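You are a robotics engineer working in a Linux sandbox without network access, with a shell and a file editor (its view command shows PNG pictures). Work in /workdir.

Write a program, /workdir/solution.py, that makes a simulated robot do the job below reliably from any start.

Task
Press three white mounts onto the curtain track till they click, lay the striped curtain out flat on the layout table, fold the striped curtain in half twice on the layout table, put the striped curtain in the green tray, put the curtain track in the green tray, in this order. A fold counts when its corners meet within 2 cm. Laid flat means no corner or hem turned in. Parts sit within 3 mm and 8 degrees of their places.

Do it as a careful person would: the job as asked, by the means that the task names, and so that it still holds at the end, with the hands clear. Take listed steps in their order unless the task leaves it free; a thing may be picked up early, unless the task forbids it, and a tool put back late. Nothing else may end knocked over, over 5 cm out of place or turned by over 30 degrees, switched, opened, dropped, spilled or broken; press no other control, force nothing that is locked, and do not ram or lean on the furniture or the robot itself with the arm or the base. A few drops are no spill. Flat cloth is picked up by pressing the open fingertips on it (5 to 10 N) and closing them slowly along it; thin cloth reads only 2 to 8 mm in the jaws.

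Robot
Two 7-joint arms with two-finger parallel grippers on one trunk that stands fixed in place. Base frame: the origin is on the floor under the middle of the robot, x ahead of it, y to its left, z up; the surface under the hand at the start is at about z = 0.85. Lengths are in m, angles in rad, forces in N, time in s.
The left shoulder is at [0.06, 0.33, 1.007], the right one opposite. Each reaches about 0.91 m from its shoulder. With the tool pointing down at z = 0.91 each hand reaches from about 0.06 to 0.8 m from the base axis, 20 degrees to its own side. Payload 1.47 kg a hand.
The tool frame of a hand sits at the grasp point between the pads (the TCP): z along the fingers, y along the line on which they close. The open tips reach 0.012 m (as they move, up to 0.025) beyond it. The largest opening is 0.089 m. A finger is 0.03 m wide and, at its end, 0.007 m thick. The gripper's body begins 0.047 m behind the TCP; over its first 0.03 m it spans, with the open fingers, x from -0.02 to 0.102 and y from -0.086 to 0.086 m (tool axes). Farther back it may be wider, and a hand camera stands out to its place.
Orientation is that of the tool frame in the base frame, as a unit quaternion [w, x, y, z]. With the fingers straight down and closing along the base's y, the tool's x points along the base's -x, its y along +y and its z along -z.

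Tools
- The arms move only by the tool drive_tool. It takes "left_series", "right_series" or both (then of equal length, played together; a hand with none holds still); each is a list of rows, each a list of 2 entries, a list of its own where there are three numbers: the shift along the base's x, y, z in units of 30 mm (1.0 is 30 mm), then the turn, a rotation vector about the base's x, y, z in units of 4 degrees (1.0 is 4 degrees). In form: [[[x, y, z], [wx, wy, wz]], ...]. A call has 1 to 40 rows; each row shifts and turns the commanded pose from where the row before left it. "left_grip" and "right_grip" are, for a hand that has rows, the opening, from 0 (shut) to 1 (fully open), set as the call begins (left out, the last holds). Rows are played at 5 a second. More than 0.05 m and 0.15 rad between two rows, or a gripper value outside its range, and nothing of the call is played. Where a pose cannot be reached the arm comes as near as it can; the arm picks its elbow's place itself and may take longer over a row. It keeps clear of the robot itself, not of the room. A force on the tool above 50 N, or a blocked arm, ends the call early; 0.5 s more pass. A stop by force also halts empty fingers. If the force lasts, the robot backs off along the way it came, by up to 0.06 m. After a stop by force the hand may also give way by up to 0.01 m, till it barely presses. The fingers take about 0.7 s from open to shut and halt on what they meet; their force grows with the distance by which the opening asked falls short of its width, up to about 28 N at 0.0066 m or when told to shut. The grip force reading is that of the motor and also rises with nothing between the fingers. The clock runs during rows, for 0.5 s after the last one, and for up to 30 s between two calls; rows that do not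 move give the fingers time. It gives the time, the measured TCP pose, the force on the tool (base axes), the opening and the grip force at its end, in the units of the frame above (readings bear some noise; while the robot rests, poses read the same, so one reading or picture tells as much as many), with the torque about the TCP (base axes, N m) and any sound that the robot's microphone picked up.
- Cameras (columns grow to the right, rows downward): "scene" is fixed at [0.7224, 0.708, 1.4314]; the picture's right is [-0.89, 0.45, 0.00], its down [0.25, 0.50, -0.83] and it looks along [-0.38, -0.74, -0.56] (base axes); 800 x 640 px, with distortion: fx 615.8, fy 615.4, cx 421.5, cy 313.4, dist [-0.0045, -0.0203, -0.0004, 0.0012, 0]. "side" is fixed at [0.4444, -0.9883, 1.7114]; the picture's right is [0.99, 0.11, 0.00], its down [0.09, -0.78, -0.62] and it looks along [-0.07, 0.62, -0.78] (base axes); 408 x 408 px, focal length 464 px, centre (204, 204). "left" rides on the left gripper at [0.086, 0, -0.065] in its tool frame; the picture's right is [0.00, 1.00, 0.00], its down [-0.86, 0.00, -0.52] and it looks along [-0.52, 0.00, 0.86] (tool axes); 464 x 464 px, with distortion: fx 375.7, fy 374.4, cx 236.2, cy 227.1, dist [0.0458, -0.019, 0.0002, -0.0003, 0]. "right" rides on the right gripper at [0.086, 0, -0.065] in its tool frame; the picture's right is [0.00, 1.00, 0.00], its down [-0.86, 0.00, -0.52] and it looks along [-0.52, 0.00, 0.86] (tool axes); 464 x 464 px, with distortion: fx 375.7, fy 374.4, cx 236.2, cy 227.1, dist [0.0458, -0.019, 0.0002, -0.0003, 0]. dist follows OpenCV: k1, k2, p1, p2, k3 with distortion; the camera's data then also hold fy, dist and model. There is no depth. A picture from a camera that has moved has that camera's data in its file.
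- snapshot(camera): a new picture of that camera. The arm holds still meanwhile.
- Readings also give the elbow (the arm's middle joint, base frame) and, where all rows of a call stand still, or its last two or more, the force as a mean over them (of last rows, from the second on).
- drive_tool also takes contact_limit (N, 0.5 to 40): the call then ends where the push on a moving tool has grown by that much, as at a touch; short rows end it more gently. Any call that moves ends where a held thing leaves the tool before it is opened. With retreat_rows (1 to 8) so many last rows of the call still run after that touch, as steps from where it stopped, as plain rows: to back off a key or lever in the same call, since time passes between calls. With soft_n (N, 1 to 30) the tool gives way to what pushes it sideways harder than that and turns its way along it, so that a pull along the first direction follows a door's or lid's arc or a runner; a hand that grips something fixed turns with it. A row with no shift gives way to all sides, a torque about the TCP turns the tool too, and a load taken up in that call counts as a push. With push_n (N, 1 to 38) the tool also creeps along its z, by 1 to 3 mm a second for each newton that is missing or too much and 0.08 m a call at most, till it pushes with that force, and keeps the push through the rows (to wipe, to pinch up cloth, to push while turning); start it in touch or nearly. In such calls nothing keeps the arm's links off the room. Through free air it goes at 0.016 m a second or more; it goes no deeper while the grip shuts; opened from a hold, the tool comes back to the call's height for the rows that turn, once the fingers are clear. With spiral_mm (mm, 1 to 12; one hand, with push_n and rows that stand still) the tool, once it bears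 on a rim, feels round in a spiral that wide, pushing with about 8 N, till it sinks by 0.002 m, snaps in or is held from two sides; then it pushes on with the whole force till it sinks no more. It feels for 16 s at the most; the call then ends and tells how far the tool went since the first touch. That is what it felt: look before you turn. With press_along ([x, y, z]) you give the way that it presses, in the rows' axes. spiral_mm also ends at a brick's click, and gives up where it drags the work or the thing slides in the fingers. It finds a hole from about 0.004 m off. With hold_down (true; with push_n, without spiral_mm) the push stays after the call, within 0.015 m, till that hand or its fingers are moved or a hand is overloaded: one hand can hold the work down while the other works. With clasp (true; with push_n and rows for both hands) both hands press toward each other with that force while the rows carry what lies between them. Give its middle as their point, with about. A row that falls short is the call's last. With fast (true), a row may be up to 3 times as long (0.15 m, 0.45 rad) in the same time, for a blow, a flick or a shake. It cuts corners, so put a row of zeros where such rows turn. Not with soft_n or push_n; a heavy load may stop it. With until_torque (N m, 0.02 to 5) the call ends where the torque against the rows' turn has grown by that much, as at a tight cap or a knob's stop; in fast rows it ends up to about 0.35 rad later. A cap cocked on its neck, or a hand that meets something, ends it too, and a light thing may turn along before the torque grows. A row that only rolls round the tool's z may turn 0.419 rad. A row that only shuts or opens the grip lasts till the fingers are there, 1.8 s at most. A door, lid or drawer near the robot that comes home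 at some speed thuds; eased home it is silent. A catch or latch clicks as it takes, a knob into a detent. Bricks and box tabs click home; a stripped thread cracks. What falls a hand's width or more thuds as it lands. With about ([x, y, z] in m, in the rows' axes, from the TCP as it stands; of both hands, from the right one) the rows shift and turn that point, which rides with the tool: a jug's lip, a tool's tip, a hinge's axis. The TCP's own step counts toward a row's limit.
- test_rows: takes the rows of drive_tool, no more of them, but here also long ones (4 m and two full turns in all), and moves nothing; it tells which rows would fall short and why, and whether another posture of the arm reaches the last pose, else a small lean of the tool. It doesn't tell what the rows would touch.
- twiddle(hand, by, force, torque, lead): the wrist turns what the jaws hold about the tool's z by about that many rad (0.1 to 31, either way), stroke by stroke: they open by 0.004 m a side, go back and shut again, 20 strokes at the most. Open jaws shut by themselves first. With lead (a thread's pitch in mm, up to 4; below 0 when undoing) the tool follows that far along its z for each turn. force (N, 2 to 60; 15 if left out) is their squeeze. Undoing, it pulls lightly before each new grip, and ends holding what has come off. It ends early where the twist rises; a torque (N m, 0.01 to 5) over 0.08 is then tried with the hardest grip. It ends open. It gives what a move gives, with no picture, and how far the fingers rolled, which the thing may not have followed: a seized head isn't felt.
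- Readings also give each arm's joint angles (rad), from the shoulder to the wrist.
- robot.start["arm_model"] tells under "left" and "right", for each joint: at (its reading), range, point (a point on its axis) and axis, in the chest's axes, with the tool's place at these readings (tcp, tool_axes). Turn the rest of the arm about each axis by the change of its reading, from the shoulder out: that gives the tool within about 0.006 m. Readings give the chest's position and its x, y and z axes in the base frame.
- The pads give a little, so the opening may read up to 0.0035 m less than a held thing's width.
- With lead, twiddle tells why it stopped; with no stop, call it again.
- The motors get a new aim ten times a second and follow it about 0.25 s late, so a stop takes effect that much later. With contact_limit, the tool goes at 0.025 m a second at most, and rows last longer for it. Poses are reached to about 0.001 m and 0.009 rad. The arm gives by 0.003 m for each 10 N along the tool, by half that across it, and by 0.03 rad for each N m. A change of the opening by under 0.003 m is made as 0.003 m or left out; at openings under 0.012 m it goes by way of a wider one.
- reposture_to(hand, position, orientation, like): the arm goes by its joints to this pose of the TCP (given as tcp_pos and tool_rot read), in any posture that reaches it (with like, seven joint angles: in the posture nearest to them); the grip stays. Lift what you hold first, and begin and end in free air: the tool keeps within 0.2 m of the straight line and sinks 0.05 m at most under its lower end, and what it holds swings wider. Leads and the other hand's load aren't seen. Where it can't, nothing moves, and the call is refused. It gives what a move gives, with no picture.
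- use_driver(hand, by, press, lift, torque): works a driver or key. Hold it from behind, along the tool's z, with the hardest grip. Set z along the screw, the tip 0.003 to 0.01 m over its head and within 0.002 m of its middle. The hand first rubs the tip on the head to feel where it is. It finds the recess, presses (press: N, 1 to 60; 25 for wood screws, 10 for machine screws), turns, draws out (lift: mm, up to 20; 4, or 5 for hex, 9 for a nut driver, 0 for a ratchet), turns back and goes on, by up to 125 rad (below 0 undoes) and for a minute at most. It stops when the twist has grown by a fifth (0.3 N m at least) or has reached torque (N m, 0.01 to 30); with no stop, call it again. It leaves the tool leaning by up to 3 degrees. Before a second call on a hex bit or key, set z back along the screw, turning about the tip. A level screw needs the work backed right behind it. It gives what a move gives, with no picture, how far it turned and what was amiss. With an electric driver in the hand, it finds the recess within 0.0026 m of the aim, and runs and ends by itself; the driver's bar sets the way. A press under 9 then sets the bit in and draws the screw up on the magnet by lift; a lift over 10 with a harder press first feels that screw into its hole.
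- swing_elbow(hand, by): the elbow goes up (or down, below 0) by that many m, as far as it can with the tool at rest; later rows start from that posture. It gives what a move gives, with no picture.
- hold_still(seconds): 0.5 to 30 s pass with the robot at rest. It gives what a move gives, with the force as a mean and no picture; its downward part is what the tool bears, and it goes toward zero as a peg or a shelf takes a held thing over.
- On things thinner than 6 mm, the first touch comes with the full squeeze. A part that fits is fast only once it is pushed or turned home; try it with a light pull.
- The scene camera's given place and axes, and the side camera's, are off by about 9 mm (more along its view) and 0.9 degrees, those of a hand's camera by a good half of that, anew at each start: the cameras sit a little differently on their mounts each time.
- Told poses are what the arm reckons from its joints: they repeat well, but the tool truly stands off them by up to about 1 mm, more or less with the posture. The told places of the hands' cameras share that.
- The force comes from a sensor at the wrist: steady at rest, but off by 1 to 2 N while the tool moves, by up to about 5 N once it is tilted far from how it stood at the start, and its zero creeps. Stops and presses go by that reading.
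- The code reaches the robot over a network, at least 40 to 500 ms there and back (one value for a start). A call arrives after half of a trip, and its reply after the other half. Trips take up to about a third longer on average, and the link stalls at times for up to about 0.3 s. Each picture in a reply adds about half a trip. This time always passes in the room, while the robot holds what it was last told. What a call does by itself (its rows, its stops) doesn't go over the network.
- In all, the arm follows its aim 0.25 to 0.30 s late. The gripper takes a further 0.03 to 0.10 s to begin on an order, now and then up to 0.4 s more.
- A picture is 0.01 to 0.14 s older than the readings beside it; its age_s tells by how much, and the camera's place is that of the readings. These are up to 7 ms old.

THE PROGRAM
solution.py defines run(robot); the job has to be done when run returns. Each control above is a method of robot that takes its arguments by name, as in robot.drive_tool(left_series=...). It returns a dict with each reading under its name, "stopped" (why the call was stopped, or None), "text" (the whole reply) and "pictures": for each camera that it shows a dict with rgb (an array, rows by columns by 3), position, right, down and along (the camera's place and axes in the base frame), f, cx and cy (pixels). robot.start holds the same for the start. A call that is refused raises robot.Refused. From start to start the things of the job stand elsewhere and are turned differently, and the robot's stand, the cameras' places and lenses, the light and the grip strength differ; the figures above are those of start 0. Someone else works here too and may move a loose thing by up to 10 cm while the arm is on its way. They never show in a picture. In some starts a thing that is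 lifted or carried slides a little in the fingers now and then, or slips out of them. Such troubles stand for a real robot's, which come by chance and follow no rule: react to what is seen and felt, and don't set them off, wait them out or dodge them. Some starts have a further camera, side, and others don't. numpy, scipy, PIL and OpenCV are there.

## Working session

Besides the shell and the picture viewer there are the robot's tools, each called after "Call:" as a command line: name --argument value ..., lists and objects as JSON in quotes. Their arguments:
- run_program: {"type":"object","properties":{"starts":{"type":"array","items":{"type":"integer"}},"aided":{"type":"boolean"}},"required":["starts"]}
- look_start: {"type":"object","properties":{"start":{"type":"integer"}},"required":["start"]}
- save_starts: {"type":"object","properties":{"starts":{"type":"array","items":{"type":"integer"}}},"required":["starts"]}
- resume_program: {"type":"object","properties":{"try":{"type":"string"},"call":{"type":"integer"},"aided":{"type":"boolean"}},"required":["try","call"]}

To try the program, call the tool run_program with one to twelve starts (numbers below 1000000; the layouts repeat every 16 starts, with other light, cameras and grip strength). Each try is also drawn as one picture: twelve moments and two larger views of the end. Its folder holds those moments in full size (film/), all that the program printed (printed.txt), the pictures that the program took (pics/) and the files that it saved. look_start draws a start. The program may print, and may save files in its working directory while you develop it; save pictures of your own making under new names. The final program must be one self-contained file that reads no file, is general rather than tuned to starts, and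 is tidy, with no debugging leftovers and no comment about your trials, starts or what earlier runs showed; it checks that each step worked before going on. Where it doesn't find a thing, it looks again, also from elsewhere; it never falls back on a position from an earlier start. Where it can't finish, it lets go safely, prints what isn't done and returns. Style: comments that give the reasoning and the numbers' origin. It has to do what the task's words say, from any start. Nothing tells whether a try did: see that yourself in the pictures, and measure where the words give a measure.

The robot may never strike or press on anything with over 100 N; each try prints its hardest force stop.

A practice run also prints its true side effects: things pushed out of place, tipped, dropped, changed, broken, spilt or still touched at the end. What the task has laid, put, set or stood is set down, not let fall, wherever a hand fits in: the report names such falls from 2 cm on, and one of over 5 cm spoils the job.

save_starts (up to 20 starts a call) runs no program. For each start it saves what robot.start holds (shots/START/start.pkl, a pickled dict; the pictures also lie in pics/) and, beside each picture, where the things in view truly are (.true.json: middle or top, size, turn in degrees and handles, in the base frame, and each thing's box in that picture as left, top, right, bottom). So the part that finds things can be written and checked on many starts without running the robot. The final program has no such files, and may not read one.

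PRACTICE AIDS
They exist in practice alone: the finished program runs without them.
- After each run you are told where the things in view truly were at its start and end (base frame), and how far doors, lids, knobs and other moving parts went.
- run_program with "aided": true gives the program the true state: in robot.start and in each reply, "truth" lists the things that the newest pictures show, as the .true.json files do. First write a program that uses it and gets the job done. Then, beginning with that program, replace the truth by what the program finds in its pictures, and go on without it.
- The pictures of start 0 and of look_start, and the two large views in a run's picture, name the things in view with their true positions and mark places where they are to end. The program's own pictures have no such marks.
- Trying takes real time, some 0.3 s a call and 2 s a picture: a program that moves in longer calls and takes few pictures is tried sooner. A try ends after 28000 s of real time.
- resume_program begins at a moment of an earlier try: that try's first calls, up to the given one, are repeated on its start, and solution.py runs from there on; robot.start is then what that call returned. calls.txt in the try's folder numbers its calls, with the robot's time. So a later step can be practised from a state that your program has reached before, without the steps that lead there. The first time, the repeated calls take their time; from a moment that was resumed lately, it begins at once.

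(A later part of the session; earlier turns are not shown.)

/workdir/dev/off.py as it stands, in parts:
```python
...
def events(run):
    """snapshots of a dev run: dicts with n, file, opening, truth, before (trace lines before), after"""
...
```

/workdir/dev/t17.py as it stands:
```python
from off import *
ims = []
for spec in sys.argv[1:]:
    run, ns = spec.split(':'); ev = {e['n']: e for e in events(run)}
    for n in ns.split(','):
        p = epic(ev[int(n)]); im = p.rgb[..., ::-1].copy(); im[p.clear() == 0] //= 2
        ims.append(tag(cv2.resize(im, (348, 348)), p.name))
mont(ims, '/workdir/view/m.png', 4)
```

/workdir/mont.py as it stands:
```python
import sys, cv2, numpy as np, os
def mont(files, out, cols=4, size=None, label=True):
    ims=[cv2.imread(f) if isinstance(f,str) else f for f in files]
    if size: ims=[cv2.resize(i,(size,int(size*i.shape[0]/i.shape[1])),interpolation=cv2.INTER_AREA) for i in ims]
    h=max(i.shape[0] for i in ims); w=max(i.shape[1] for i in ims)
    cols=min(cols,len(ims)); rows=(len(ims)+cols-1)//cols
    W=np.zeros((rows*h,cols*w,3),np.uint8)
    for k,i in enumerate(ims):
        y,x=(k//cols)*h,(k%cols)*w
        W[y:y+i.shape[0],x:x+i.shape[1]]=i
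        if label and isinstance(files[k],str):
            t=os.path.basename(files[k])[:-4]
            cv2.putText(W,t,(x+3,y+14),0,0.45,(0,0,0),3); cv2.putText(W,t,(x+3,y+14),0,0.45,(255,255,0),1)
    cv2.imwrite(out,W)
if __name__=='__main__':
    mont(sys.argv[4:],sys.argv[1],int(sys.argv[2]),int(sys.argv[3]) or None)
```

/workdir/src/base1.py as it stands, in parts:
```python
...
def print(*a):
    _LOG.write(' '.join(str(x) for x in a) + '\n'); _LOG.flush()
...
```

View /workdir/view/m.png

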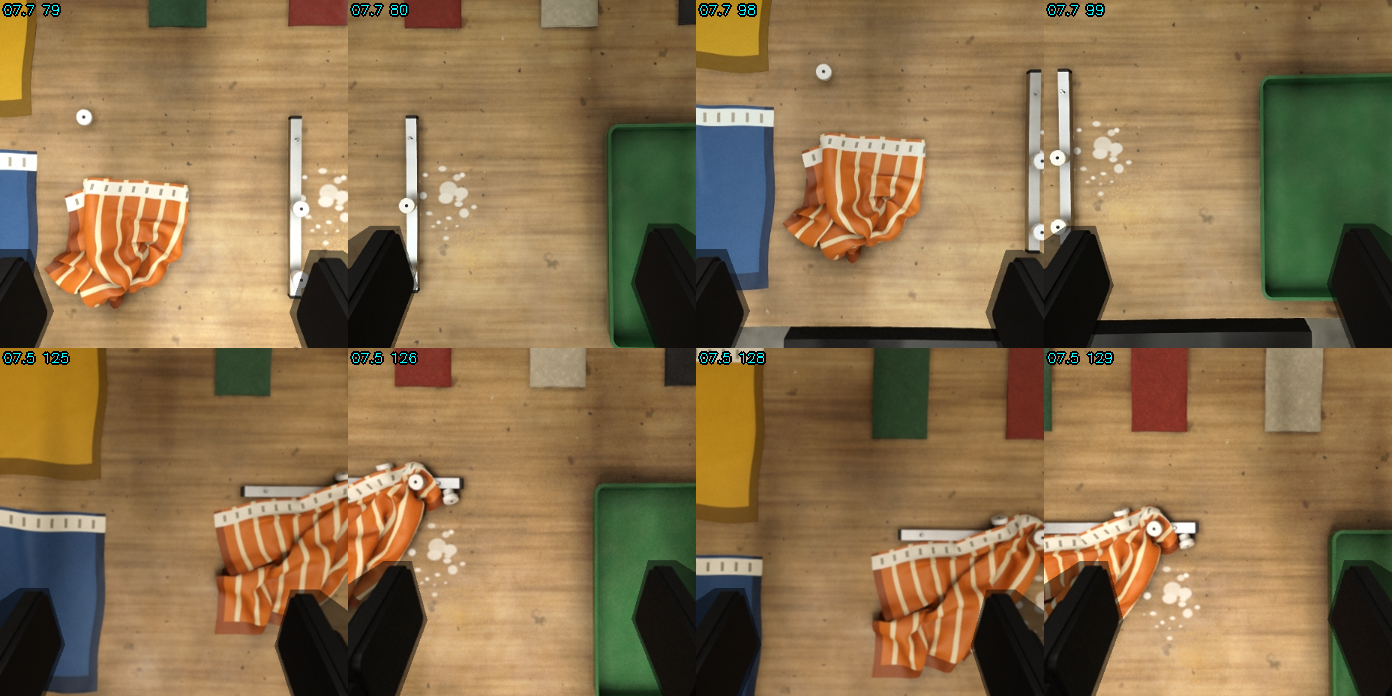

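```bash
cd /workdir/dev; python3 ls.py 007_start5 95 114 -a | cut -c1-230; python3 t17.py 007_start5:16,91,105,109 2>&1 | tail -1; python3 - <<'E'
from off import *
print([e['n'] for e in events('007_start5')])
E
```

```text
 [95 snaps {camera: right} t=137]
 [96 drive l5 r5 {fast: True g: 1.0 g: 1.0} t=140]
 [97 snaps {camera: left} t=140]
 [98 snaps {camera: right} t=140]
 [99 drive l3 r3 {fast: True g: 1.0 g: 1.0} t=143]
 [100 snaps {camera: left} t=143]
 [101 snaps {camera: right} t=143]
101 < scene [.5755 .0019] 1.5703 loose [[.4093 .0949]] bare [-1 0 1] edge .198
101 > fit_one
 [102 drive l8 r8 {fast: True g: .47 g: .47} t=146]
 [103 swing {hand: left by: .15} t=148]
 [104 drive l2 {} t=149] | l [.4089 .0954 .9344] F[.3 -.3 .1] w.0415 gf0.1
 [105 snaps {camera: left} t=149]
105 > take left [.4101 .0944 .879 ] yaw=2.6179 .026
 [106 drive l2 {} t=150] | l [.4101 .0946 .9135] F[.1 -.4 .1] w.0415 gf0.1
 [107 drive l1 {contact_limit: 6 g: .47} t=152] | l [.41 .094 .8791] F[.0 -.4 .2] w.0415 gf0.1
 [108 drive l1 {g: .0} t=153] | l [.4132 .0988 .88] F[3.1 9.7 4.5] w.0255 gf27.9
    T curtain [[.35 .332 .851] [.257 .21 .851] [.485 .149 .851] [.459 .317 .851]] top .903 open .28
    T track [.575 .002 .86]; [.552 -.109 .861] y87.0 t74; [.6 -.035 .861] y-98.0 t74; [.413 .099 .861] y-109.0 t3;
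108 > seat left [.4132 .0988 .88 ] yaw=2.6239 [.0044 .0009]
 [109 snaps {camera: left} t=153]
109 < find_held_mount [.4138 .0989]
 [110 drive l13 {} t=157] | l [.5526 -.106 .9198] F[-.1 14.3 .0] w.0255 gf28.3
    T curtain [[.322 .207 .851] [.36 .069 .851] [.552 -.065 .86] [.537 .207 .851]] top .907 open .43
    T track [.575 .002 .86]; [.553 -.111 .861] y86.0 t71; [.6 -.035 .861] y-98.0 t74; [.552 -.106 .901] y-79.0 t4;
 [111 drive l2 {} t=158] | l [.55 -.1141 .9219] F[.0 14.8 .3] w.0255 gf27.8
    T curtain [[.322 .207 .851] [.36 .069 .851] [.555 -.065 .856] [.537 .206 .851]] top .909 open .44
    T track [.575 .002 .86]; [.553 -.113 .862] y86.0 t73; [.6 -.035 .861] y-98.0 t74; [.55 -.114 .903] y-79.0 t4;
 [112 snaps {camera: left} t=158]
112 < find_stud [ .5745 -.1137]
112 < find_held_mount [ .55 -.1138]
 [113 drive l1 {} t=159] | l [.5739 -.1144 .9223] F[-.3 15.1 .3] w.0255 gf27.2
    T curtain [[.32 .199 .851] [.367 .057 .851] [.548 -.073 .87] [.54 .201 .851]] top .909 open .43
    T track [.575 .002 .86]; [.553 -.118 .862] y82.0 t75; [.599 -.035 .862] y-98.0 t73; [.573 -.114 .904] y-79.0 t4;
 [114 drive l2 {} t=160] | l [.575 -.113 .9018] F[.1 14.9 .4] w.0255 gf28.0
    T curtain [[.32 .199 .851] [.367 .057 .851] [.546 -.075 .856] [.54 .201 .851]] top .892 open .44
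    T track [.575 .002 .86]; [.553 -.118 .861] y80.0 t74; [.599 -.033 .862] y-99.0 t74; [.575 -.113 .883] y-79.0 t4;
KeyError: 16
[1, 2, 4, 5, 7, 8, 10, 11, 13, 14, 17, 28, 29, 31, 32, 35, 39, 41, 50, 55, 56, 58, 59, 61, 62, 64, 65, 68, 72, 77, 86, 91, 92, 94, 95, 97, 98, 100, 101, 105, 109, 112, 120, 125, 126, 128, 129, 131, 132, 134, 135, 138, 141, 142, 144, 145, 147, 148, 150, 151]
```

```bash
cd /workdir/dev; python3 ls.py 007_start5 0 94 -m | cut -c1-200; python3 t17.py 007_start5:13,91,105,109
```

```text
    T track [.646 .013 .86]; [.45 -.033 .861]; [.704 .223 .861]; [.41 .095 .861];
14 < scene [.6434 .0125] 1.3130 loose [[.7022 .2218] [.4093 .0945] [ .4497 -.0329]] bare [-1 0 1] edge .198
14 > move_track [.56 . ] 1.5707
    T track [.646 .013 .86]; [.45 -.033 .861]; [.704 .223 .861];
17 > take left [ .6356 -.0274 .8785] yaw=1.3125 .018
    T track [.561 .003 .86]; [.45 -.033 .861]; [.704 .223 .861];
    T track [.561 .003 .86]; [.45 -.033 .861]; [.704 .223 .861]; [.41 .095 .861];
32 < scene [.5624 .0023] 1.5693 loose [[.703  .2214] [.4099 .094 ] [ .4502 -.0323]] bare [-1 0 1] edge .278
32 > fit_one
35 > take right [ .4493 -.032  .879 ] yaw=-2.6179 .026
38 > seat right [ .4489 -.0324 .8789] yaw=-2.6239 [ .0005 -.0019]
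39 < find_held_mount [ .4497 -.0316]
    T track [.561 .003 .86]; [.539 -.113 .903]; [.704 .223 .861]; [.41 .095 .861];
41 < find_stud [ .5595 -.1076]
41 < find_held_mount [ .5391 -.1123]
45 > press right [ .5575 -.1073 .8909] yaw=-3.1375 
    T track [.561 .003 .86]; [.559 -.108 .881]; [.704 .223 .861]; [.41 .095 .861];
49 PRESSRESULT 1 0
    T track [.575 .002 .86]; [.562 -.109 .872] y78.0 t43; [.704 .223 .861]; [.41 .095 .861];
    T track [.575 -.003 .86]; [.557 -.108 .862] y88.0 t75; [.704 .223 .861]; [.41 .095 .861];
65 < scene [ .5759 -.0037] 1.5966 loose [[.7026 .2223] [.4098 .0946]] bare [-1 0 1] edge .2
65 > fit_one
    T track [.575 -.003 .86]; [.557 -.108 .862] y88.0 t75; [.704 .223 .861];
68 > take left [.7043 .2224 .879 ] yaw=2.8797 .026
71 > seat left [.7036 .2222 .8793] yaw=2.8809 [ .0017 -.0022]
72 < find_held_mount [.7049 .2219]
    T track [.575 -.003 .86]; [.557 -.108 .862] y88.0 t75; [.59 -.038 .904];
77 < find_stud [ .5786 -.1181]
77 < find_held_mount [ .5908 -.0391]
81 > press left [ .5773 -.1172 .8913] yaw=3.1055 
85 PRESSRESULT 1 0
    T track [.577 -.006 .86]; [.552 -.109 .861] y87.0 t74; [.59 -.043 .872] y-124.0 t17;
    T track [.575 .002 .86]; [.552 -.109 .861] y87.0 t74; [.6 -.035 .861] y-98.0 t74; [.41 .095 .861];
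```

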